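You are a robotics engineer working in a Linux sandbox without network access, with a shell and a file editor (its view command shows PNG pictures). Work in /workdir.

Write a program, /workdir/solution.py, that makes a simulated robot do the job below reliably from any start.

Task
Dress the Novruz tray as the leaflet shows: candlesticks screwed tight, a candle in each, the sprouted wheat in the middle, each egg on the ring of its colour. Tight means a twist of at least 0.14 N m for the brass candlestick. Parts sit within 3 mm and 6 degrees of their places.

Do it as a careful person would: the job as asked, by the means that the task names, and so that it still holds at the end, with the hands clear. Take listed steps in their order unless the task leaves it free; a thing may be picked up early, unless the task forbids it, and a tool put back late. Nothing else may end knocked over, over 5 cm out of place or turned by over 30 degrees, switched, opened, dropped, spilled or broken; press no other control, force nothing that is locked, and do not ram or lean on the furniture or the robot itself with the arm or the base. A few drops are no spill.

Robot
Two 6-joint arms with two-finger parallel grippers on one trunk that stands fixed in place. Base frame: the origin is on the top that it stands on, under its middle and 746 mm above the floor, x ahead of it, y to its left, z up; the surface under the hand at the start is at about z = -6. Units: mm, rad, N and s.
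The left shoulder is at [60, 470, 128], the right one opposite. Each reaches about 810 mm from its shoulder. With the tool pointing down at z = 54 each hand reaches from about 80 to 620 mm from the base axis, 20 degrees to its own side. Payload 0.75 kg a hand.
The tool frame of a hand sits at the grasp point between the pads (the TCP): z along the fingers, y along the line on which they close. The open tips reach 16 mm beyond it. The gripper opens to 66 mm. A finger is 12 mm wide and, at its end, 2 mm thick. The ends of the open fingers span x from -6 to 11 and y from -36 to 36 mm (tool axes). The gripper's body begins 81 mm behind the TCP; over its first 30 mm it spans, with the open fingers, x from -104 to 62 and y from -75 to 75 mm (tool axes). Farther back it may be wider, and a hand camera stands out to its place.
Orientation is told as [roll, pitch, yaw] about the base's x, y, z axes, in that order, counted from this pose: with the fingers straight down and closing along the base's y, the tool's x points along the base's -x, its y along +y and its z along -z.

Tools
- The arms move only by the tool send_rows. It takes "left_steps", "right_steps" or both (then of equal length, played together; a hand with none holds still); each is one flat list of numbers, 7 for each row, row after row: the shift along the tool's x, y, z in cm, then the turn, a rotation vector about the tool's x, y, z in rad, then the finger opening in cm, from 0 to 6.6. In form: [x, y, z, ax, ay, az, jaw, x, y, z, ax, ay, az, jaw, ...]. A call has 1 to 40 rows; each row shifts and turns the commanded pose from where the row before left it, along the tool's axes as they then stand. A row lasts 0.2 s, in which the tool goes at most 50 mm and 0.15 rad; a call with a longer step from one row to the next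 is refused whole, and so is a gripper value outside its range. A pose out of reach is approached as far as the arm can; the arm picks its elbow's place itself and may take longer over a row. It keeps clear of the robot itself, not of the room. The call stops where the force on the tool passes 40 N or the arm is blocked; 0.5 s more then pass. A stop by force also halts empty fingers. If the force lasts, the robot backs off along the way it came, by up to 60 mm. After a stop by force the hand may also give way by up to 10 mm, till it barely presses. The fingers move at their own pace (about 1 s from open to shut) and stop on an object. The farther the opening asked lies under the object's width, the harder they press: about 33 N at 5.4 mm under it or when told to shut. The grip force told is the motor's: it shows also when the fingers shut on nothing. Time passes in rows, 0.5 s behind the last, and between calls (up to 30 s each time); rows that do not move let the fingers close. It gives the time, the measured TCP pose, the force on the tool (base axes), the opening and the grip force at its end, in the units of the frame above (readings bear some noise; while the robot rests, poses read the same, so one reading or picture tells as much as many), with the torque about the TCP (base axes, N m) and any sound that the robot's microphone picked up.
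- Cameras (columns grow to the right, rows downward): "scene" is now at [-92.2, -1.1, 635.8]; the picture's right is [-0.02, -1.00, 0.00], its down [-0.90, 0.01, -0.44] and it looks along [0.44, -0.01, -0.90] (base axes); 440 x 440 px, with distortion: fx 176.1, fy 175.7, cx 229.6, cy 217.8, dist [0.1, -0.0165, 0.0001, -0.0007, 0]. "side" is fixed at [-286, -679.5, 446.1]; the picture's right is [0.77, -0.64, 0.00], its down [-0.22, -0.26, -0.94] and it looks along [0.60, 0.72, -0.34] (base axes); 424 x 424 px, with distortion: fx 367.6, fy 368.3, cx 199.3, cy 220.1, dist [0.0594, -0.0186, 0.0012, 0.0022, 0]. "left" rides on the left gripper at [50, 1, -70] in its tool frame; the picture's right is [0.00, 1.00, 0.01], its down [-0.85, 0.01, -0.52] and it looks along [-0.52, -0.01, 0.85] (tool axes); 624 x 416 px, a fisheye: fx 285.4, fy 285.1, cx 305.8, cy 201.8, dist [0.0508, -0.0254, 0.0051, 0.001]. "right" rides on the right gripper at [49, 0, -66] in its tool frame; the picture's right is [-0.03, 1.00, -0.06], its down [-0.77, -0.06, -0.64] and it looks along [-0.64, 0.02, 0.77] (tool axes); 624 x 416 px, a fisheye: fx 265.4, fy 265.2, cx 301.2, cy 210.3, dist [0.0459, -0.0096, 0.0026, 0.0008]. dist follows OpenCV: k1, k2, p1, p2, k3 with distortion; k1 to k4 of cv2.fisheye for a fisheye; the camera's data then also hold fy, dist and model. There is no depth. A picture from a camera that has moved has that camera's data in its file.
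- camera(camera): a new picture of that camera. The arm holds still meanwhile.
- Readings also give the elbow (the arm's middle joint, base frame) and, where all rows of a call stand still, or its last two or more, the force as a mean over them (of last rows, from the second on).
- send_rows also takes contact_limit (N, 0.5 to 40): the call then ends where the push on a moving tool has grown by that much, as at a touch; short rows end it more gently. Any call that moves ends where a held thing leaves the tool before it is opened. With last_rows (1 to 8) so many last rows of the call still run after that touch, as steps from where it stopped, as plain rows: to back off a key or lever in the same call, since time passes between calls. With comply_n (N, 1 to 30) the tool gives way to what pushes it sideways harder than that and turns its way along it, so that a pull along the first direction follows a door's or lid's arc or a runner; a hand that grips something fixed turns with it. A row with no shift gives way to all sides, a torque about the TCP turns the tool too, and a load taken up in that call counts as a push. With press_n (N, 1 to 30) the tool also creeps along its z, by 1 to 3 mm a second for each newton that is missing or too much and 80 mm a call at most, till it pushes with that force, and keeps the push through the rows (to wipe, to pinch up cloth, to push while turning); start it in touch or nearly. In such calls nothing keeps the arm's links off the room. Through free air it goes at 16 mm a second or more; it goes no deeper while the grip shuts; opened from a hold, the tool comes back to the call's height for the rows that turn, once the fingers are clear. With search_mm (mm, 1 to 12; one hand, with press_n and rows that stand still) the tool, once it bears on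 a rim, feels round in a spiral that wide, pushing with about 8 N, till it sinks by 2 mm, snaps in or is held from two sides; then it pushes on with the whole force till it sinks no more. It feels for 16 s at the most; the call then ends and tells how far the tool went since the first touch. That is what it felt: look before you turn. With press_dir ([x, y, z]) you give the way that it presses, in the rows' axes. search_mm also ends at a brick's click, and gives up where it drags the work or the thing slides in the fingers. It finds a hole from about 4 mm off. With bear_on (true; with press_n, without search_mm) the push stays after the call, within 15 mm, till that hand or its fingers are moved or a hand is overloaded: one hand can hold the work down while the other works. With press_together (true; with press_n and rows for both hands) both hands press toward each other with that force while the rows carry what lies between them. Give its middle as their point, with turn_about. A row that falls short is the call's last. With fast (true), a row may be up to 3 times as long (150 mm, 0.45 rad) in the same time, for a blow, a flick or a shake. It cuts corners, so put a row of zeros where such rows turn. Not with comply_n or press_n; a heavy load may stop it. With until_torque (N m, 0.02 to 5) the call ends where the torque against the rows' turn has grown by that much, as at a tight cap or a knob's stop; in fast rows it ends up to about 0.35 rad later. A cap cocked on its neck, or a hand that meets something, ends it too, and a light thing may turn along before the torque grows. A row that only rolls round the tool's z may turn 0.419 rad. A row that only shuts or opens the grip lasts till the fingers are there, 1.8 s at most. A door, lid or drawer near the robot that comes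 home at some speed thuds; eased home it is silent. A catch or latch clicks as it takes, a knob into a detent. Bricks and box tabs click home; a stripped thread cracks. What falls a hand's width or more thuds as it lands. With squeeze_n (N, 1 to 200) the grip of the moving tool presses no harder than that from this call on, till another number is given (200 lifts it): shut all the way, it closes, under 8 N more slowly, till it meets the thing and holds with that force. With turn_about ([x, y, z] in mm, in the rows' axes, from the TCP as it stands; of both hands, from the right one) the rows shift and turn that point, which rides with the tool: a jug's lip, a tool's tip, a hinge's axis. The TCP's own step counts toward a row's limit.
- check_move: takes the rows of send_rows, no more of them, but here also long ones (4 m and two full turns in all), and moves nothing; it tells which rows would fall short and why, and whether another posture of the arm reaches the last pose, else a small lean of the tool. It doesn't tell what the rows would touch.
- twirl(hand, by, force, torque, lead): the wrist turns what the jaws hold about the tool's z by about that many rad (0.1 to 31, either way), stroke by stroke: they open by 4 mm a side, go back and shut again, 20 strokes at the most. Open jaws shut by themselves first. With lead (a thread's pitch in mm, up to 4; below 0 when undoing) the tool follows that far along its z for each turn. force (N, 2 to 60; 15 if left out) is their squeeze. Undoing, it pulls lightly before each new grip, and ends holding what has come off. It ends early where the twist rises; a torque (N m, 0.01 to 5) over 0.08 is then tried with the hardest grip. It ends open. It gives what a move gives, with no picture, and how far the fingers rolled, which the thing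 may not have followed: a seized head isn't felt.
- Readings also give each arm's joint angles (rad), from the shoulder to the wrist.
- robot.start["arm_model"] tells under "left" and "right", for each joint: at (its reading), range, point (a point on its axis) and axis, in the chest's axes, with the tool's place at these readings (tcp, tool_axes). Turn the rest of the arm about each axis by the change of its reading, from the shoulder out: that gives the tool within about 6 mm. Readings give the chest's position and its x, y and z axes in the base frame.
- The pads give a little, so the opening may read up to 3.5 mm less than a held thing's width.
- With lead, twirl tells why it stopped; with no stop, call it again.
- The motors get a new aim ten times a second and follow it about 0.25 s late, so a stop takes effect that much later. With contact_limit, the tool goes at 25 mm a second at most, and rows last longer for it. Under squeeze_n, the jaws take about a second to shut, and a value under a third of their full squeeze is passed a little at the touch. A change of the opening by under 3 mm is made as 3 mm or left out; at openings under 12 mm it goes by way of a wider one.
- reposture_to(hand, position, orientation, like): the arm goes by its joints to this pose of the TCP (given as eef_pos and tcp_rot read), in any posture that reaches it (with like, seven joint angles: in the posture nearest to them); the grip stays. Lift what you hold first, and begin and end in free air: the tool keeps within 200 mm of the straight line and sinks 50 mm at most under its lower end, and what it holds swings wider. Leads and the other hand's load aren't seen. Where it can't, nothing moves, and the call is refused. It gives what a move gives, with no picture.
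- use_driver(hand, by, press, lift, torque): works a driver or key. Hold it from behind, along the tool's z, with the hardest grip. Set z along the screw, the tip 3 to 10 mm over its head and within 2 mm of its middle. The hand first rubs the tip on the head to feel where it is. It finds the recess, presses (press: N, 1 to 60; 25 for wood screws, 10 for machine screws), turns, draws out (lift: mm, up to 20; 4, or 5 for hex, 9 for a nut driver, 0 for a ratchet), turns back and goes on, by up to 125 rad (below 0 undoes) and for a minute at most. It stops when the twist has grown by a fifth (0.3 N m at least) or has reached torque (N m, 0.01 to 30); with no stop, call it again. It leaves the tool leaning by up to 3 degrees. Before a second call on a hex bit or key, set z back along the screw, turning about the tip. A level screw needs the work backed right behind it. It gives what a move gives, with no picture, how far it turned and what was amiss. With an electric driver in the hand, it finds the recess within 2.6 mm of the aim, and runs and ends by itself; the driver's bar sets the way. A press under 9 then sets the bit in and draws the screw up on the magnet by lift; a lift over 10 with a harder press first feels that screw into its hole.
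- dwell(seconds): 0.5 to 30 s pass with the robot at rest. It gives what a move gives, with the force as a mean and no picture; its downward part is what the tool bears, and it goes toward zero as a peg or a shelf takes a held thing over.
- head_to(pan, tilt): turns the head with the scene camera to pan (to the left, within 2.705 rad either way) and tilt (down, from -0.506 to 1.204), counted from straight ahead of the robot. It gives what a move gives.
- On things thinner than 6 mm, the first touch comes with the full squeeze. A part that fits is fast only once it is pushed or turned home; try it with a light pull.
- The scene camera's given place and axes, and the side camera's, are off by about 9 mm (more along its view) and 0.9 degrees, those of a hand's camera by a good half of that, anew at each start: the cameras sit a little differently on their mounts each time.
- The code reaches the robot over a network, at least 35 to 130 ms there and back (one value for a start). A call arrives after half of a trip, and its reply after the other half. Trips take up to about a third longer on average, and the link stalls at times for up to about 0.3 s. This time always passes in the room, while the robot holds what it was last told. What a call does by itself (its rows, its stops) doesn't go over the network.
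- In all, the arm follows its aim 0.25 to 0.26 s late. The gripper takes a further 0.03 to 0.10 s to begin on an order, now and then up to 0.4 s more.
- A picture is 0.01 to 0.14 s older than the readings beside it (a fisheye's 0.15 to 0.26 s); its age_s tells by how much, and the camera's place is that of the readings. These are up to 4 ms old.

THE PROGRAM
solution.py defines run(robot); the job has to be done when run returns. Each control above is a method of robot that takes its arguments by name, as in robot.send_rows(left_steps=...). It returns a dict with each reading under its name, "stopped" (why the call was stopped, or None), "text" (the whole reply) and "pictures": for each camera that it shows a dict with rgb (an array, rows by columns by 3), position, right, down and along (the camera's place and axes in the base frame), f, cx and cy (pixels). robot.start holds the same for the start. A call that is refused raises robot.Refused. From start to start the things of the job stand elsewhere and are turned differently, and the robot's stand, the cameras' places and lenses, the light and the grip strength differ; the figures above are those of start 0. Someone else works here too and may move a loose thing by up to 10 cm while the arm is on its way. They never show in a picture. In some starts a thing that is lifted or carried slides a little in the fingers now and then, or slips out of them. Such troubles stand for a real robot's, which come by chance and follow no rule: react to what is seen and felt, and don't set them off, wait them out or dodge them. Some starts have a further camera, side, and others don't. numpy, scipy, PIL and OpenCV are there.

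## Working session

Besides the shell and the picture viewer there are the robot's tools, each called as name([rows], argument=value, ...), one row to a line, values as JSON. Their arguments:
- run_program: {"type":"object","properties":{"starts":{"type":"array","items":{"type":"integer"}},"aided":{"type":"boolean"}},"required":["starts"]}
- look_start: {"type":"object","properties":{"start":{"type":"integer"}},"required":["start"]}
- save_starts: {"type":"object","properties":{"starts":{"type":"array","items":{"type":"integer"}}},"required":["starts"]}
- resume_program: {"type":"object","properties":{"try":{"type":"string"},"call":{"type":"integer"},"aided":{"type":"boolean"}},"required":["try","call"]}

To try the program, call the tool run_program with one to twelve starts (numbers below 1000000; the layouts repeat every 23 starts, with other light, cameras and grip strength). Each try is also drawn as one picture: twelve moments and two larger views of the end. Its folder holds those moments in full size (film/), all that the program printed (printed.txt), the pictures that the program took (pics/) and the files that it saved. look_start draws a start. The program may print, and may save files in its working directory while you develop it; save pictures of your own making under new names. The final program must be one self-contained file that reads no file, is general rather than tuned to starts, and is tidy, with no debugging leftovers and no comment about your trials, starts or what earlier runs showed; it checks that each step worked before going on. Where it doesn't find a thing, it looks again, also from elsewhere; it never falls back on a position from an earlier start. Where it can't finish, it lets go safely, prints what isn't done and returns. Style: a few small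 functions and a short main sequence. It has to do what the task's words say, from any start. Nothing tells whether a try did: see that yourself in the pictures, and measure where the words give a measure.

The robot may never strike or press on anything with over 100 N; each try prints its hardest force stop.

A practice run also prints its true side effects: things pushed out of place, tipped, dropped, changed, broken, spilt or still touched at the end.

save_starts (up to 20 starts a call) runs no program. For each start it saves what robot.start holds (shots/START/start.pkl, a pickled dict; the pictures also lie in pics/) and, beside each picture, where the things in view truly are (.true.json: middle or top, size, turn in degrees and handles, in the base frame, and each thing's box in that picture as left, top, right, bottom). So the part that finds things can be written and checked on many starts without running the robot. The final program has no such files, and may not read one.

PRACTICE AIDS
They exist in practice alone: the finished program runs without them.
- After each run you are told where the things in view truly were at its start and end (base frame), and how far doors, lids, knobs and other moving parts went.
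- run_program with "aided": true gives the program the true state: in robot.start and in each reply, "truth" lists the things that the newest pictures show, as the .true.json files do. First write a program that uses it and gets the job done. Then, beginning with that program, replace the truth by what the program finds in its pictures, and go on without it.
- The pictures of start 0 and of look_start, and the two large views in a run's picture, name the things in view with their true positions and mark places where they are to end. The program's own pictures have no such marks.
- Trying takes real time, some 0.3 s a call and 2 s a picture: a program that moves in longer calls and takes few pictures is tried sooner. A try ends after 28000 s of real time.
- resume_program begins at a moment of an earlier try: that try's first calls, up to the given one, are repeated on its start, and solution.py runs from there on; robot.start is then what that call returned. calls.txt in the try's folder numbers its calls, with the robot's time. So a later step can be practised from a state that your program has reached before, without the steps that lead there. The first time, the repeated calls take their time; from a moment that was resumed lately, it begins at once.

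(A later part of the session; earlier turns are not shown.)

```bash
cd /workdir && wc -l src/* && cat dev/build.sh && cat src/10_geometry.py src/20_shapes.py
```

```text
   98 src/10_geometry.py
  122 src/20_shapes.py
  246 src/30_views.py
  199 src/40_arm.py
   78 src/45_moving.py
   45 src/50_calib.py
  190 src/60_table.py
   90 src/70_plan.py
  134 src/80_hands.py
   57 src/90_main.py
 1259 total
#!/bin/bash
# usage: build.sh [experiment.py]  -> dev build with recorder; build.sh final -> clean
cd /workdir; cat src/*.py > dev/sol.py
if [ "$1" = final ]; then cp dev/sol.py solution.py; else cat dev/sol.py ${1:+dev/$1} dev/rec.py > solution.py; fi
python3 -m py_compile solution.py
import collections
import copy
import functools
import itertools
import operator

import cv2
import numpy as np
from scipy import ndimage
from scipy.optimize import least_squares
from scipy.spatial import cKDTree
from scipy.spatial.transform import Rotation

# ---------------------------------------------------------------- geometry

X, Y, Z = np.eye(3)
DOWN = np.diag([-1.0, 1.0, -1.0])


class Setback(Exception):
    """A step did not work out; the caller looks again and retries."""


def norm(v):
    return np.linalg.norm(v, axis=-1)


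def unit(v):
    return v / (norm(v)[..., None] + 1e-12)


def angle(a, b):
    return np.arctan2(norm(np.cross(a, b)), np.sum(a * b, -1))


def level(heading):
    return np.stack([np.cos(heading), np.sin(heading), 0 * heading], -1)


def around(count):
    return np.arange(count) * 2 * np.pi / count


def rot(vector):
    return Rotation.from_rotvec(vector).as_matrix()


def rotvec(R):
    return Rotation.from_matrix(R).as_rotvec()


def swing(a, b):
    """The smallest rotation that takes direction a to direction b."""
    return rot(unit(np.cross(a, b) + 1e-9 * X) * angle(a, b)[..., None])


def pose(R, p):
    p = np.asarray(p, float)
    T = np.zeros(np.broadcast_shapes(R.shape[:-2], p.shape[:-1]) + (4, 4))
    T[..., :3, :3], T[..., :3, 3], T[..., 3, 3] = R, p, 1
    return T


def shift(v):
    return pose(np.eye(3), v)


def nudge(x):
    """The pose of a rotation vector in degrees and a shift."""
    return pose(rot(np.radians(x[:3])), x[3:6])


def apply(T, points):
    return points @ np.swapaxes(T[..., :3, :3], -1, -2) + (T[..., None, :3, 3] if T.ndim > 2 else T[:3, 3])


def grid(*axes):
    return np.stack(np.meshgrid(*axes, indexing="ij"), -1).reshape(-1, len(axes)).astype(float)


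def blend(at, marks, values):
    return np.stack([np.interp(at, marks, column) for column in np.transpose(values)], -1)


def size(T):
    return norm(T[:3, 0])


def rigid(T):
    return pose(T[:3, :3] / size(T), T[:3, 3])


def tilt(T):
    return np.degrees(angle(T[:3, 2], Z))


inv = np.linalg.inv



# ---------------------------------------------------------------- shapes


def trace(line, step):
    """Evenly spaced points and tangents along a polyline."""
    line = np.array(line, float)
    run = np.r_[0, np.cumsum(norm(np.diff(line, axis=0)))]
    at = np.arange(step / 2, run[-1], step)
    return blend(at, run, line), unit(np.diff(line, axis=0))[np.searchsorted(run, at) - 1]


def revolve(points, count):
    return (points[:, None, :1] * level(around(count)) + points[:, None, 1:] * Z).reshape(-1, 3)


def circles(rims):
    return np.vstack([np.zeros((0, 3))] + [revolve(np.array([rim]), int(12 + 1.3 * rim[0])) for rim in rims])


class Shape:
    """A body of revolution at nominal size: its (radius, height) profile, sharp rims and painted stripes."""

    def __init__(self, profile, rims=(), at=(0, 0, 0), limbs=(-99, 99), stripes=()):
        self.profile, self.at = np.array(profile, float), np.array(at, float)
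        self.radius, self.top = self.profile.max(0)
        self.foot = self.profile[:, 1].min()
        points, tangents = trace(profile, 1.2)
        side = (abs(tangents[:, 0]) < 0.9999) & (points[:, 1] > limbs[0]) & (points[:, 1] < limbs[1])
        self.skin, self.normals = revolve(points[side], 64), revolve(tangents[side, ::-1] * [1, -1], 64)
        index = np.arange(len(self.skin)).reshape(-1, 64)
        pairs = np.r_[np.c_[index.ravel(), np.roll(index, 1, 1).ravel()], np.c_[index[:-1].ravel(), index[1:].ravel()]]
        self.pairs = pairs[angle(*self.normals[pairs.T]) < 0.3].T
        self.cloud, self.rims, self.stripes = circles(trace(profile, 3)[0]) + at, circles(rims), circles(stripes)
        self.section = np.zeros((int((self.top - self.foot + 3) * 5), int((self.radius + 2) * 5)), np.uint8)
        cv2.fillPoly(self.section, [np.int32(np.round((self.profile - [0, self.foot - 1]) * 5))], 1)
        self.section = cv2.erode(self.section, np.ones((5, 5))) > 0

    def hides(self, points, eye, depth):
        """Whether the body lies within depth in front of each point, as seen from eye."""
        ray = points[:, None] + unit(eye - points)[:, None] * np.arange(0.8, depth, 0.9)[:, None]
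        row = np.clip((ray[..., 2] - self.foot + 1) * 5 + 0.5, 0, len(self.section) - 1)
        column = np.minimum(np.hypot(ray[..., 0], ray[..., 1]) * 5 + 0.5, self.section.shape[1] - 1)
        return self.section[row.astype(int), column.astype(int)].any(1)

    def edges(self, eye):
        """Points and tangents of the edges that show from eye, and which of them lie on stripes."""
        eye = eye - self.at
        facing = np.sum((eye - self.skin) * self.normals, 1)
        a, b = self.pairs[:, facing[self.pairs].prod(0) < 0]
        limb = self.skin[a] + (self.skin[b] - self.skin[a]) * (facing[a] / (facing[a] - facing[b]))[:, None]
        stripes = self.stripes[angle(self.stripes * [1, 1, 0.6], eye - self.stripes) < 1.25]
        points = np.vstack([stripes, self.rims, limb])
        tangents = np.vstack([np.cross(Z, stripes), np.cross(Z, self.rims), np.cross(eye - limb, self.normals[a])])
        shown = ~self.hides(points, eye, min(4 * (self.top - self.foot), 50))
        return points[shown] + self.at, unit(tangents[shown]), np.flatnonzero(shown) < len(stripes)


class Panel:
    """A flat rectangle, given by a corner and its two sides."""

    def __init__(self, corner, first, second, shows=True):
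        corners = corner + np.array([(0, 0), (1, 0), (1, 1), (0, 1), (0, 0)]) @ [first, second]
        self.points, self.tangents = (part[:len(part) * shows] for part in trace(corners, norm(np.array(first)) / 40))
        self.cloud = corner + grid(*[np.linspace(0, 1, int(norm(np.array(side)) / 3)) for side in (first, second)]) @ [first, second]

    def edges(self, eye):
        return self.points, self.tangents, np.zeros(len(self.points), bool)


class Model:
    """What a thing looks like.

    rests: the ways it rests, as (tilt in degrees, height of its origin). weights: how much lightness, the two
    colour axes and saturation tell of its edges. plain: the height below which it lacks its colour.
    """

    def __init__(self, parts, rests=(), weights=(0.7, 1, 1, 0), plain=-999):
        self.parts, self.rests, self.weights, self.plain = parts, rests, weights, plain
        self.cloud = np.vstack([part.cloud for part in parts])

    def edges(self, eye):
        return map(np.concatenate, zip(*[part.edges(eye) for part in self.parts]))


def tube(inner, outer, foot, top, at, rims=()):
    profile = [(inner, foot), (outer, foot), (outer, top), (inner, top), (inner, foot)]
    return Shape(profile, [*profile[2:4], *rims], at, (0, 0))


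def egg_profile():
    t = np.linspace(np.pi, 0, 41)
    radius = np.sin(t) * (1 - 0.1 * np.cos(t))
    return np.c_[22 * radius / radius.max(), 28 * np.cos(t)]


TRAY_FLOOR, TRAY_RADIUS, STUD_SEAT, STUD_TOP, RING_TOP, EGG_SEAT = 8.2, 135.0, 10.4, 17.4, 20.0, 19.2
RINGS = {"green": (50, 75, 0), "blue": (-50, 75, 0), "red": (-50, -75, 0), "yellow": (50, -75, 0)}
STUDS = [(95.5, 0, 0), (-95.5, 0, 0)]
FLANGE = [(16.7, 8.6), (21.8, 8.6), (21.8, RING_TOP), (16.7, RING_TOP), (16.7, 8.6)]
STUD = [(0, STUD_SEAT), (2.8, STUD_SEAT), (2.8, STUD_TOP), (0, STUD_TOP)]
TRAY_OUTLINE = Model([Shape(FLANGE, [(28.9, 8.6)], at, (0, 0)) for at in RINGS.values()]
                     + [Shape(STUD, [(14.8, STUD_SEAT)], at, (0, 0)) for at in STUDS], (), (0.35, 1, 1, 0))
TRAY = Model([tube(16.7, 21.8, 8.6, RING_TOP, at, [(28.9, 8.6), (21.8, 8.6), (16.7, 9)]) for at in RINGS.values()]
             + [Shape(STUD, [(14.8, STUD_SEAT), STUD[2]], at, (0, 0)) for at in STUDS]
             + [tube(26.3, 29.9, TRAY_FLOOR, 17.7, (0, 0, 0)),
                Shape([(0, 0), (TRAY_RADIUS, 0), (TRAY_RADIUS, TRAY_FLOOR), (0, TRAY_FLOOR)], limbs=(0, 0))])
NESTS = grid([-40, 40], [-40, 40], [0])
HOLDERS = [(-55, 60, 0), (5, 60, 0)]
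STAND = Model([Panel((-85, -85, 0), 170 * X, 170 * Y)] + [tube(16.7, 23, 0, 12, at) for at in NESTS], [(0, 8)])
BOARD = Model([Panel((-95, -95, 0), 190 * X, 190 * Y)] + [tube(11.5, 19, 0, 26, at) for at in HOLDERS], [(0, 8)])
LEAFLET = Model([Panel((0, -210, 0), 420 * Y, (-141, 0, -265)), Panel((0, -210, 0), 420 * Y, (52, 0, -265), False)], [(0, 265)])
EGG = Model([Shape(egg_profile(), stripes=[(21.9, -7.3), (21.4, 4.9)])], [(92, 25), (45, 39), (0, 39)], (0.2, 1, 1, 0.3))
STICK = Model([Shape([(0, -27.5), (15.8, -27.5), (15.8, -23.7), (6.5, -15.3), (9.3, -9.6), (6.2, -3.6), (20.9, 2.3), (20.9, 4.4),
                      (14, 4.4), (14.1, 25.5), (15, 27.5), (11.4, 27.5), (10.1, 26.6), (10.1, 5), (0, 5)],
                     [(15.8, -27.5), (15.8, -23.7), (20.9, 2.3), (20.9, 4.4), (15, 27.5), (10.1, 26.6)])],
              [(81, 19), (65, 19), (96, 19), (0, 32)], (0.3, 0.3, 0.3, 1))
POT = Model([Shape([(0, -50), (24, -50), (24.5, -38), (28, -27), (28, -8), (22.3, -8), (22.3, 23), (27, 48), (0, 50)],
                   [(24, -50), (28, -8), (22.3, 13), (22.3, 23)], limbs=(-50, -8))], [(92, 28), (0, 56)], (0.6, 1, 1, 0.3), -8)
CANDLE = Model([Shape([(0, -62.8), (9.4, -62.8), (9.4, 25), (8.9, 45), (7.9, 53.4), (2.2, 62.5), (0, 62.8)], [(9.4, -62.8)])],
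               [(0, 71), (90, 14)], (0.2, 1, 1, 0.3))
```

```bash
cd /workdir && cat src/30_views.py
```

```text
# ---------------------------------------------------------------- pictures

# Hue, its tolerance and the least saturation.
HUES = {"red": (357, 15, 0.2), "yellow": (48, 13, 0.4), "green": (130, 40, 0.15), "blue": (228, 24, 0.25),
        "brass": (35, 11, 0.48), "grass": (110, 45, 0.15)}
# How far a fit may turn (degrees) and shift a model.
LOOSE, UPRIGHT, FLAT = (10, 10, 0.001, 5, 5, 5), (0.02, 0.02, 0.001, 5, 5, 3), (0.001, 0.001, 3, 10, 10, 0.02)
SECOND = operator.itemgetter(1)


def sample(image, uv):
    if not uv.size:
        return np.zeros(uv.shape[:2] + image.shape[2:])
    uv = np.float32(uv)
    return cv2.remap(image, uv[..., 0], uv[..., 1], cv2.INTER_LINEAR)


class View:
    """A picture with its lens and the pose of its camera."""

    def __init__(self, picture):
        self.lens, self.rgb = picture, np.float32(picture["rgb"]) / 255
        axes = np.array([picture[name] for name in ("right", "down", "along")]).T
        self.pose = pose(Rotation.from_matrix(axes).as_matrix(), picture["position"])
        self.hsv = h, s, v = cv2.split(cv2.cvtColor(cv2.GaussianBlur(self.rgb, (0, 0), 0.6), cv2.COLOR_RGB2HSV))
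        lab = cv2.GaussianBlur(cv2.cvtColor(self.rgb, cv2.COLOR_RGB2Lab), (0, 0), 0.6)
        self.channels = np.dstack([lab, 100 * s * v / (v + 0.03)])
        dark = (v < 0.33) & (s * v < 0.085) & ((s < 0.4) | (s * v < 0.04))
        blind = np.pad(ndimage.binary_opening(dark, np.ones((5, 5)))[1:-1, 1:-1], 1, constant_values=True)
        self.clear = cv2.distanceTransform(np.uint8(~blind), cv2.DIST_L2, 3)

    def project(self, points, camera=None):
        x, y, z = np.moveaxis(apply(inv(self.pose if camera is None else camera), points), -1, 0)
        k = self.lens["dist"]
        if self.lens["model"] == "fisheye":
            r = np.hypot(x, y) + 1e-9
            t = np.arctan2(r, z)
            gain = t * np.polyval([*k[3::-1], 1], np.minimum(t * t, 2)) / r
            u, v = x * gain, y * gain
        else:
            x, y = x / np.maximum(z, 1), y / np.maximum(z, 1)
            r = np.minimum(x * x + y * y, 4)
            gain = np.polyval([k[4], k[1], k[0], 1], r)
            u = x * gain + 2 * k[2] * x * y + k[3] * (r + 2 * x * x)
            v = y * gain + 2 * k[3] * x * y + k[2] * (r + 2 * y * y)
        return np.stack([self.lens["f"] * u + self.lens["cx"], self.lens["fy"] * v + self.lens["cy"]], -1)

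    @functools.lru_cache(40)
    def colour(self, name):
        """How much each pixel has the named colour, from 0 to 1."""
        hue, width, pale = HUES[name]
        h, s, v = self.hsv
        off = ((h - hue + 180) % 360 - 180) / width
        return np.exp(-off ** 4) * np.clip((s - pale) / 0.25, 0, 1) * np.clip((v * s - 0.04) / 0.04, 0, 1)

    def without(self, clouds):
        """The same view, blind where the clouds of points stand in it."""
        view, shown = copy.copy(self), np.uint8(self.clear > 0)
        for cloud in clouds:
            cv2.fillConvexPoly(shown, cv2.convexHull(np.int32(self.project(cloud))), 0)
        view.clear = cv2.distanceTransform(shown, cv2.DIST_L2, 3)
        return view

    def from_above(self, image, xs, ys, z):
        """The image as a map of the level plane at height z."""
        return sample(image, self.project(grid(xs, ys, [z])).reshape(len(xs), len(ys), 2))

    def match(self, model, T, reach, slip=0):
        """Pair the edge points of a model at T with the picture's edges up to reach pixels away."""
        points, tangents, striped = model.edges(apply(inv(T), self.pose[:3, 3]))
        uv = self.project(apply(T, points))
        along = unit(self.project(apply(T, points + 0.1 * tangents)) - uv)
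        uv, across = uv + slip, along[:, ::-1] * [1, -1]
        steps = np.arange(-reach - 2.5, reach + 2.6, 0.5)
        line = uv[:, None] + steps[:, None] * across[:, None]
        colours = sum(sample(self.channels, line + side * along[:, None]) for side in (-1.2, 0, 1.2)) / 3
        white = colours[..., 0] - norm(colours[..., 1:])
        strength = np.where(striped[:, None], white[:, 3:-3] - (white[:, 6:] + white[:, :-6]) / 2,
                            norm((colours[:, 4:-2] - colours[:, 2:-4]) * model.weights))
        before, here, after, steps = strength[:, :-2], strength[:, 1:-1], strength[:, 2:], steps[4:-4]
        peak = (here >= before) & (here > after) & (here > np.maximum(2, 0.3 * here.max(1, keepdims=True)))
        merit = np.sqrt(peak * abs(here)) * np.exp(-0.75 * (steps / reach) ** 2)
        offsets = steps + 0.25 * (before - after) / np.minimum(before - 2 * here + after, -1e-6)
        offset = np.take_along_axis(offsets, merit.argmax(1)[:, None], 1)
        shown = sample(self.clear, uv[None])[0] > reach + 1.5
        keep = shown & peak.any(1)
        return Match(self, points[keep], (uv + offset * across)[keep], across[keep], shown.sum(), len(shown))


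class Match:
    """Model points with the picture edges they belong to."""

    def __init__(self, view, points, targets, across, shown, total):
        self.view, self.points, self.targets, self.across = view, points, targets, across
        self.shown, self.total = shown, total

    def misses(self, T, camera=None):
        return np.sum((self.view.project(apply(T, self.points), camera) - self.targets) * self.across, 1)


def solve(misses, x, spread, noise, rounds, trust=0.1):
    """Robust Gauss-Newton steps on pixel misses, with x expected within spread of zero."""
    for _ in range(rounds):
        miss = misses(x)
        slope = np.array([misses(x + step) - miss for step in np.diag(spread) * 1e-3]).T * 1e3
        step = np.zeros(len(x))
        for _ in range(3):
            weighted = slope.T * (trust / (noise ** 2 + (miss + slope @ step) ** 2))
            step = -np.linalg.solve(weighted @ slope + np.eye(len(x)), weighted @ miss + x / spread)
        x = x + step * spread
    return x


def fit(model, T, views, reaches, spread):
    """Move a model from T onto the edges in the views; gives its pose and the share of its edges found.

    Each of several views may be shifted by a pixel or two, since its camera's pose is not exact.
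    """
    spread = np.r_[spread, [0.12 if len(views) > 1 else 0.001] * 2 * len(views)]
    x = np.zeros(len(spread))
    for reach in reaches:
        matches = [view.match(model, T @ nudge(x), reach, slip) for view, slip in zip(views, x[6:].reshape(-1, 2))]

        def misses(x):
            moved = T @ nudge(x)
            return np.concatenate([m.misses(moved) + m.across @ slip for m, slip in zip(matches, x[6:].reshape(-1, 2))])

        x = solve(misses, x, spread, reach / 5, 1, 1.0)
    fit.slip = x[6:]
    expected = max(sum(match.shown for match in matches), 0.25 * matches[0].total, 1)
    return T @ nudge(x), np.sum(abs(misses(x)) < 0.8) / expected


def evidence(views, colour, xs, ys, z):
    """Maps of the level plane at height z, averaged over the views: edges by doubled direction, and a colour."""
    total, weight = 0, 0.1
    points = grid(xs, ys, [z]).reshape(len(xs), len(ys), 3)
    for view in views:
        uv = view.project(points)
        shades = sample(view.channels, uv) * np.float32([0.5, 0.7, 0.7, 0.7])
        slope = cv2.Sobel(shades, -1, 0, 1) + 1j * cv2.Sobel(shades, -1, 1, 0)
        edge = np.sum(slope ** 2, -1) / (np.sum(abs(slope) ** 2, -1) + 300)
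        tint = sample(view.colour(colour), uv) if colour else 0 * edge.real
        share = (sample(view.clear, uv) > 3) * unit(view.pose[:3, 3] - points)[..., 2].clip(0) ** (4 if len(views) > 1 else 0)
        total, weight = total + share * np.array([edge.real, edge.imag, tint]), weight + share
    return np.float32(total / weight)


def broad(image, cell):
    """What is left of a map without the patches that are small enough to be things of the job."""
    return cv2.morphologyEx(image, cv2.MORPH_OPEN, cv2.getStructuringElement(cv2.MORPH_ELLIPSE, (int(38 / cell) * 2 + 1,) * 2))


def stencil(model, R, cell):
    """What a model turned by R should look like in the evidence maps."""
    points, tangents, striped = model.edges(inv(R) @ (400 * Z))
    points, tangents, cloud = points @ R.T, unit(tangents @ R.T), model.cloud @ R.T
    near = abs(points[:, 2]) < 25
    half = int(abs(cloud[:, :2]).max() / cell) + 6
    edge, body = np.zeros((2 * half + 1,) * 2, complex), np.zeros((2 * half + 1,) * 2, bool)
    np.add.at(edge, tuple(np.int32(points[near, :2].T / cell + half + 0.5)), -(tangents[near] @ [1, 1j, 0]) ** 2)
    body[tuple(np.int32(cloud[model.cloud[:, 2] > model.plain, :2].T / cell + half + 0.5))] = True
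    edge, body = ndimage.gaussian_filter(edge, 0.8) / max(near.sum(), 1), ndimage.binary_closing(body, iterations=2)
    beside = ndimage.binary_dilation(body, iterations=5) & ~ndimage.binary_dilation(body, iterations=2)
    return np.float32([edge.real, edge.imag, body / body.sum() - 0.7 * beside / beside.sum()])


def spot(model, colour, views, floor, extent, headings, cell):
    """Scored poses of a model that rests within extent of the origin of floor, whose scale it takes; best first."""
    xs, ys = (np.arange(m - e, m + e, cell) for m, e in zip(floor[:2, 3], extent))
    found, maps = [], {}
    for lean, height in model.rests:
        z = floor[2, 3] + size(floor) * height
        if z not in maps:
            maps[z] = evidence(views, colour, xs, ys, z)
            maps[z][2] -= broad(maps[z][2], cell)
        for heading in headings[:None if lean or len(model.parts) > 1 else 1]:
            R = size(floor) * rot(heading * Z) @ rot(np.radians(lean) * Y)
            score = sum(cv2.filter2D(m, -1, k, borderType=cv2.BORDER_CONSTANT) for m, k in zip(maps[z], stencil(model, R, cell)))
            peaks = (score == cv2.dilate(score, np.ones((9, 9)))) & (score > max(0.5 * score.max(), 0.02))
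            found += [(score[i, j], pose(R, [xs[i], ys[j], z])) for i, j in np.argwhere(peaks)]
    return sorted(found, key=lambda entry: -entry[0])


def distinct(found, places, turns):
    """The best few turns at each of the best few places among scored poses."""
    groups = []
    for score, T in found:
        group = next((group for group in groups if norm(group[0][1][:2, 3] - T[:2, 3]) < 22), [])
        if not group and len(groups) < places:
            groups.append(group)
        if len(group) < turns and all(norm(T[:3, 2] - other[:3, 2]) + norm(T[:3, 1] - other[:3, 1]) > 0.6 for _, other in group):
            group.append((score, T))
    return groups


def best_views(views, point, count):
    """The views that show a point best: near, from above and clear of the fingers."""
    def worth(view):
        ray = view.pose[:3, 3] - point
        return min(sample(view.clear, view.project(point)[None, None]).item(), 25) * ray[2] / norm(ray) ** 2

    return sorted(views, key=worth, reverse=True)[:count]


def tinted(model, colour, T, views):
    """How much of a model at T has its colour in the views."""
    points = apply(T, 0.7 * model.cloud[model.cloud[:, 2] > model.plain][::7])
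    shown = [sample(view.clear, view.project(points)[None]) > 2 for view in views]
    tints = [sample(view.colour(colour), view.project(points)[None]) for view in views]
    return np.sum(np.multiply(shown, tints)) / (np.sum(shown) + 1)


def polish(model, T, views, spread=LOOSE, reaches=(10, 7, 5, 3, 2, 2)):
    """Fit a model closely, also from leaning starts, lest it stays on the wrong rim or stripe."""
    best = fit(model, T, views, reaches, spread)
    for _ in range(3 * (spread[0] > 1)):
        leaning = [fit(model, best[0] @ nudge([*way, 0, 0, 0]), views, reaches, spread) for way in 14 * level(around(4))]
        before, best = best, max([best] + leaning, key=SECOND)
        if best[1] < before[1] + 0.03:
            break
    return best


def spot_tray(view, table, middle, extent):
    """A rough pose of the tray, scale included, from the pattern of its coloured rings."""
    xs, ys = (np.arange(m - extent, m + extent, 3.0) for m in middle[:2])
    r = norm(grid(*[np.arange(-42, 43, 3)] * 2)).reshape(29, 29)
    ring, beside = (r > 16) & (r < 28), (r < 11) | ((r > 33) & (r < 42))
    kernel = ring / ring.sum() - beside / beside.sum()
    maps = [cv2.filter2D(view.from_above(view.colour(name), xs, ys, table + 14), -1, kernel) for name in RINGS]
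    best = (-1, None)
    for scale, heading in itertools.product(np.arange(0.85, 1.16, 0.05), around(120)):
        R = scale * rot(heading * Z)
        score = sum(np.roll(m, -np.int32(np.round((R @ at)[:2] / 3)), (0, 1)) for m, at in zip(maps, RINGS.values()))
        i, j = np.unravel_index(score.argmax(), score.shape)
        if score[i, j] > best[0]:
            best = (score[i, j], pose(R, [xs[i], ys[j], table]))
    return best[1]


def fit_tray(view, T, spread=(5, 5, 5, 20, 20, 20)):
    T, _ = fit(TRAY_OUTLINE, T, [view], (8, 6, 4, 3), spread)
    return fit(TRAY, T, [view], (3, 2, 1.5), spread)
```

```bash
cd /workdir && cat src/40_arm.py src/45_moving.py
```

```text
# ---------------------------------------------------------------- arms

UPPER_ARM, FOREARM, HAND = 305.94, 300.0, 199.7
JOINT_LOW = np.array([-2.9, -0.9, 0.36, -2.0, 0.3, -2.9])
JOINT_HIGH = np.array([2.9, 1.36, 2.75, 2.0, 2.1, 2.9])
# How far the joint zeros, the arm's stand and the camera's mount may be off.
ERROR_SPREAD = np.r_[np.radians([1.5, 1, 1.2, 3, 2, 1.5]), [0.5, 0.5, 0.01, 3, 3, 0.3], [0.3, 0.3, 0.3, 4, 4, 4]]


def forward(shoulder, q):
    """Tool poses for joint angles (waist, upper arm, elbow, forearm roll, wrist pitch, wrist roll)."""
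    upper = Rotation.from_euler("ZY", q[..., :2])
    fore = upper * Rotation.from_rotvec(q[..., 2:3] * Y)
    tool = fore * Rotation.from_euler("ZYZ", q[..., 3:])
    return pose(tool.as_matrix(), shoulder + UPPER_ARM * upper.apply(Z) + FOREARM * fore.apply(Z) + HAND * tool.apply(Z))


def inverse(shoulder, T, bend=0.0):
    """Joint angles for tool poses; where one is out of reach, the elbow's angle is bend."""
    x, y, z = np.moveaxis(T[..., :3, 3] - HAND * T[..., :3, 2] - shoulder, -1, 0)
    cosine = (x * x + y * y + z * z - UPPER_ARM ** 2 - FOREARM ** 2) / (2 * UPPER_ARM * FOREARM)
    elbow = np.arccos(np.clip(cosine, -1, np.cos(bend)))
    waist = np.arctan2(y, x)
    upper = np.arctan2(np.hypot(x, y), z) - np.arctan2(FOREARM * np.sin(elbow), UPPER_ARM + FOREARM * np.cos(elbow))
    M = Rotation.from_euler("ZY", np.stack([waist, upper + elbow], -1)).inv().as_matrix() @ T[..., :3, :3]
    return np.stack([waist, upper, elbow, np.arctan2(M[..., 1, 2], M[..., 0, 2]),
                     np.arccos(np.clip(M[..., 2, 2], -1, 1)), np.arctan2(M[..., 2, 1], -M[..., 2, 0])], -1)


def in_range(q):
    return np.all((q > JOINT_LOW) & (q < JOINT_HIGH), -1)


@functools.lru_cache(40)
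def hand_points(gap):
    """Points on the hand, in the tool frame."""
    sections = [(-22, 24, 33), (-26, 33, 33), (-21, 25, 29), (-8, 14, 10), (-2, 8.5, 2)]
    heights = [16, 12, 7, 1, -6, -15, -26, -38, -50, -65]
    finger = np.vstack([grid([low, (low + high) / 2, high], gap / 2 + np.linspace(0, thick, 2 + int(thick / 20)), [z])
                        for z, (low, high, thick) in zip(heights, blend(heights, [-81, -50, -38, 0, 16], sections))])
    rail = grid([-30, -15, 0, 15, 30], np.linspace(-75, 75, 11), [-81, -107])
    bracket = np.vstack([grid([x], [-23, 0, 23], [z]) for x, z in
                         [(-46, -90), (-61, -90), (-76, -90), (-92, -90), (-112, -100), (-122, -122), (-95, -150)]])
    wrist = revolve(grid([42], np.linspace(-230, -125, 6)), 12)
    return np.vstack([finger, finger * [1, -1, 1], rail, bracket, grid([38, 50, 62], [-8, 8], [-70, -93]), wrist])


def lead(q, way):
    """How far the aim of the soft, sticky joints has to run ahead of q while they move that way."""
    far = (UPPER_ARM * np.sin(q[..., 1:2]) + FOREARM * np.sin(q[..., 1:2] + q[..., 2:3]) - 250) / 290
    sag = [0, -8, -7, 1, -1, 0] + far * [0, -14.5, 0, 0, 0, 0]
    friction = [5.3, 5, 4.3, 3, 2.7, 2.5] + far.clip(0) * [0, 9.5, 0, 0, 0, 0]
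    return (sag + way * friction) / 1000


class Arm:
    """One arm. Joint angles q are as the motors read them; poses are true ones, by way of the calibration."""

    def __init__(self, robot, side):
        self.robot, self.side, self.sign = robot, side, 1 if side == "left" else -1
        self.shoulder = np.add(robot.start["chest position"], robot.start["arm_model"][side]["point"][1])
        self.errors = np.zeros(len(ERROR_SPREAD))
        self.read(robot.start)
        self.aim, self.adrift, self.jaw, self.load = self.q, True, 66.0, np.zeros((0, 3))
        self.way, self.trim = np.ones(6), np.zeros(6)
        self.mount = inv(forward(self.shoulder, self.q)) @ View(robot.start["pictures"][side]).pose

    def read(self, reply):
        R = Rotation.from_euler("xyz", reply[self.side + "_tcp_rot"]).as_matrix() @ DOWN
        self.q = inverse(self.shoulder, pose(R, reply[self.side + "_eef_pos"]))
        self.gap, self.readings = reply[self.side + "_finger_gap"], list(reply[self.side + "_joint angles"])
        return reply

    def base(self):
        foot = self.shoulder * [1, 1, 0]
        return shift(foot) @ nudge(self.errors[6:12]) @ shift(-foot)

    def tool(self, q=None):
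        return self.base() @ forward(self.shoulder, (self.q if q is None else q) + self.errors[:6])

    def joints(self, T):
        return inverse(self.shoulder, inv(self.base()) @ T, 0.34 + self.errors[2]) - self.errors[:6]

    def camera(self):
        return self.mount @ nudge(self.errors[12:])

    def outline(self, q, gap):
        """Points on the hand, its load and the forearm, for rows of joint angles."""
        T = self.tool(q)
        along = Rotation.from_euler("ZY", np.c_[q[:, 0], q[:, 1] + q[:, 2]]).as_matrix()
        forearm = apply(pose(along, T[:, :3, 3] - HAND * T[:, :3, 2]), grid([28], [-28, 0, 28], np.arange(-180, 0, 20)))
        return np.concatenate([apply(T, np.vstack([hand_points(gap), self.load])), forearm], 1)

    def look(self):
        """A picture by the hand's camera, taken once the arm has come to rest."""
        for _ in range(4):
            view = View(self.robot.camera(camera=self.side)["pictures"][self.side])
            before, self.q = self.q, inverse(self.shoulder, view.pose @ inv(self.mount))
            dbg('creep', (self.q - before) * 1000)
            if abs(self.q - before).max() < 0.003:
                break
        view.arm, view.q, view.pose = self, self.q, self.tool() @ self.camera()
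        return view

    def aimed(self, eye, target, heading, lean):
        """Tool poses that put the camera at eye and show target lean rad off the fingers' direction."""
        R = rot(np.multiply.outer(heading, Z)) @ DOWN
        R = swing(R @ [-np.sin(lean), 0, np.cos(lean)], unit(target - eye)) @ R
        return pose(R, eye - R @ self.camera()[:3, 3])

    def line(self, q, step):
        """Joint angles along a straight shift of the tool from q, as far as the joints allow."""
        q = self.joints(shift(np.linspace(0, step, 3 + int(norm(step) / 25))) @ self.tool(q))
        return q.clip(JOINT_LOW - 0.04, JOINT_HIGH + 0.04)

    def rows(self, path, pace, rest):
        """Rows for send_rows that ease the arm along a path of joint angles, pace mm a row at most."""
        aims = [self.aim]
        for a, b in zip([self.q, *path], path):
            self.way = np.where(abs(b - a) > 0.0015, np.sign(b - a), self.way)
            q = np.linspace(a, b, 30)
            aims += list(q + lead(q, self.way) + self.trim)
        T = forward(self.shoulder, np.array(aims))
        steps = inv(T[:-1]) @ T[1:]
        run = np.r_[0, np.cumsum(np.maximum(norm(steps[:, :3, 3]) / pace, norm(rotvec(steps[:, :3, :3])) * 330 / pace))]
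        speeds = np.array([0.2])
        while speeds.sum() < run[-1]:
            ramp = np.minimum(0.2 + 0.4 * np.arange(len(speeds) + 1), 1)
            speeds = np.minimum(ramp, ramp[::-1])
        T = forward(self.shoulder, blend(np.r_[0, np.cumsum(speeds) / speeds.sum(), [1] * rest] * run[-1], run, aims))
        steps = inv(T[:-1]) @ T[1:]
        self.aim = aims[-1]
        return np.c_[steps[:, :3, 3] / 10, rotvec(steps[:, :3, :3]), np.full(len(steps), self.jaw / 10)]

    def call(self, control, **arguments):
        """Use one of the robot's controls; gives what stopped it, if anything."""
        try:
            reply = self.read(control(**arguments))
        except self.robot.Refused as refusal:
            return str(refusal)
        return reply["stopped"] or next((name for name in reply if "out of reach" in name), None)

    def send(self, rows, **options):
        return self.call(self.robot.send_rows, **{self.side + "_steps": np.ravel(rows).tolist()}, **options)

    def follow(self, path, pace=46, rest=0):
        rows = self.rows(path, pace, rest)
        for first in range(0, len(rows), 40):
            trouble = self.send(rows[first:first + 40])
            if trouble:
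                self.aim, self.adrift = self.q, True
                raise Setback(trouble)
        dbg('LEAD', self.side, len(rows), *np.round(np.r_[self.q, self.aim - self.q, path[-1] - self.q] * 1000, 1), *self.way)

    def anchor(self):
        """Make sure of the commanded pose again, after calls that shift it by themselves."""
        T = forward(self.shoulder, self.aim)
        orientation = Rotation.from_matrix(T[:3, :3] @ DOWN).as_euler("xyz")
        self.adrift = self.call(self.robot.reposture_to, hand=self.side, position=T[:3, 3].tolist(),
                                orientation=orientation.tolist(), like=self.readings)

    def settle(self, T, point=Z, tolerance=np.inf):
        """Ease the tool to T, correcting till a point that rides with it lies within tolerance."""
        goal = self.joints(T)
        if abs(goal - self.q).max() > 0.8 or norm(self.tool(goal)[:3, 3] - T[:3, 3]) > 1:
            raise Setback("the pose is out of reach")
        for attempt in range(6):
            self.follow([goal], pace=7)
            self.trim = np.clip(self.trim + 0.6 * (goal - self.q), -0.025, 0.025)
            miss = apply(self.tool(), point) - apply(T, point)
            dbg('settle', miss, (self.q - goal) * 1000)
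            if norm(miss * [1, 1, 0.5]) < tolerance * (1 + 0.12 * attempt):
                break

    def stay(self):
        """Aim at where the arm is, so that it leans on nothing."""
        self.way = np.zeros(6)
        self.follow([self.q])

    def press(self, force, **options):
        """Press straight down."""
        before = self.q
        stopped = self.send([[0] * 7] * 5, press_n=force, press_dir=(-Z @ self.tool()[:3, :3]).tolist(), **options)
        self.aim, self.adrift = self.q + (0 if stopped else self.aim - before), True
        dbg('press', (self.tool() - self.tool(before))[:3, 3], REC.last)

    def twirl(self, **options):
        before = self.q
        stopped = self.call(self.robot.twirl, hand=self.side, **options)
        self.aim, self.adrift, self.jaw = self.aim + self.q - before, True, self.gap
        dbg('twirl', (self.tool() - self.tool(before))[:3, 3], before[5], self.q[5], self.gap, REC.last)
        return stopped or ""

    def grip(self, jaw, squeeze=200):
        self.jaw = jaw
        self.send([[0, 0, 0, 0, 0, 0, jaw / 10]] * 3, squeeze_n=squeeze)
        dbg('grip', jaw, self.gap)


# ---------------------------------------------------------------- moving clear of things


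class Relief:
    """A height map of all that stands on the table."""

    CELL, CORNER, CELLS = 2.0, np.array([-200, -760]), (500, 760)
    MARGINS = np.float32([-6, -2, 0, 2, 4, 6, 10, 16, 28])

    def __init__(self, points, floor):
        top = np.full(self.CELLS, floor, np.float32)
        np.maximum.at(top, self.cells(points), points[:, 2])
        self.top = cv2.morphologyEx(top, cv2.MORPH_CLOSE, np.ones((3, 3)))
        layers = []
        for margin in self.MARGINS:
            span = np.arange(-abs(margin), abs(margin) + 1, self.CELL)
            disc = np.uint8(np.hypot(span, span[:, None]) <= abs(margin) + 0.5)
            layers.append((cv2.dilate if margin > 0 else cv2.erode)(self.top, disc))
        self.layers = np.stack(layers, -1)

    def cells(self, points):
        index = np.clip(np.int32((points[..., :2] - self.CORNER) / self.CELL + 0.5), 0, np.subtract(self.CELLS, 1))
        return index[..., 0], index[..., 1]

    def clearance(self, points):
        return np.minimum(np.float32(points[..., 2:]) - self.layers[self.cells(points)], self.MARGINS).max(-1)

    def risk(self, arm, q, gap, room=28):
        """How near the arm comes to things: 0 with room at the fingertips and more further up, 1 at a touch."""
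        points = arm.outline(q, gap)
        wanted = np.minimum(room + 0.16 * norm(points[0] - apply(arm.tool(q[0]), 16 * Z)), 28)
        return (1 - np.maximum(self.clearance(points), -12) / wanted).max(1).clip(0)

    def screened(self, eyes, target):
        """The share of the target's surroundings that is hidden from each eye."""
        ends = target + 15 * level(around(5))[:, None] + 8 * Z
        rays = ends + unit(eyes[:, None, None] - ends) * np.arange(20, 260, 8)[:, None]
        return (rays[..., 2] < self.top[self.cells(rays)]).any(2).mean(1)


def travel(arm, goal, relief, rest=0):
    """Go to joint angles by the shortest way that keeps clear: up, across and down."""
    heights, routes = (0, 30, 70, 130, 220), []
    ups, downs = ([arm.line(q, height * Z) for height in heights] for q in (arm.q, goal))
    share = np.linspace(0, 1, 8 + int(abs(goal - arm.q).max() * 14))[:, None]
    for (rise, up), (fall, down), arch in itertools.product(zip(heights, ups), zip(heights, downs), (0, 0.3)):
        across = up[-1] + share * (down[-1] - up[-1]) + arch * np.sin(np.pi * share) * [0, -1, 0.5, 0, 0, 0]
        path = np.vstack([up[1:], across[1:-1], down[::-1]])
        if not rise + fall or (abs(np.diff(path, axis=0)).max() < 0.6 and path[:, 4].min() > 0.2):
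            routes.append(((rise + fall) / 100 + 3 * arch, across, path))
    best = (np.inf,)
    for length, across, path in sorted(routes, key=lambda route: route[0]):
        if length < best[0]:
            best = min(best, (length + 12 * relief.risk(arm, across, arm.gap).max(), path), key=lambda route: route[0])
    dbg('travel', best[0])
    arm.trim *= np.exp(-3 * abs(goal - arm.q).max())
    arm.follow(best[1], rest=rest)
    if arm.adrift and relief.risk(arm, arm.q[None], arm.gap)[0] == 0 and arm.tool()[2, 3] > 110:
        arm.anchor()
        arm.trim *= 0


def vantage(arm, target, distance, relief, screens, taken, axis):
    """Joint angles for a clear picture of target, unlike the views already taken and not along an axis."""
    zenith, azimuth, stretch, heading = grid([0.1, 0.3, 0.5, 0.75], around(8), [1, 1.25, 1.6], around(12)).T
    ways = np.sin(zenith)[:, None] * level(azimuth) + np.cos(zenith)[:, None] * Z
    eyes = target + ways * distance * stretch[:, None]
    q = arm.joints(arm.aimed(eyes, target, heading, 0.25))
    cost = 0.5 * abs(q - arm.q).max(1) + 3 * zenith ** 2 + 2 * stretch + 100 * ~in_range(q)
    if axis is not None:
        cost += 8 * np.maximum(abs(ways @ axis) - 0.7, 0) / 0.3
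    for view in taken:
        cost += 5 * np.maximum(0.65 - angle(ways, view.pose[:3, 3] - target), 0)
    best = np.argsort(cost)[:400]
    cost = cost[best] + 8 * relief.risk(arm, q[best], arm.gap) + 4 * screens.screened(eyes[best], target)
    return q[best[cost.argmin()]]
```

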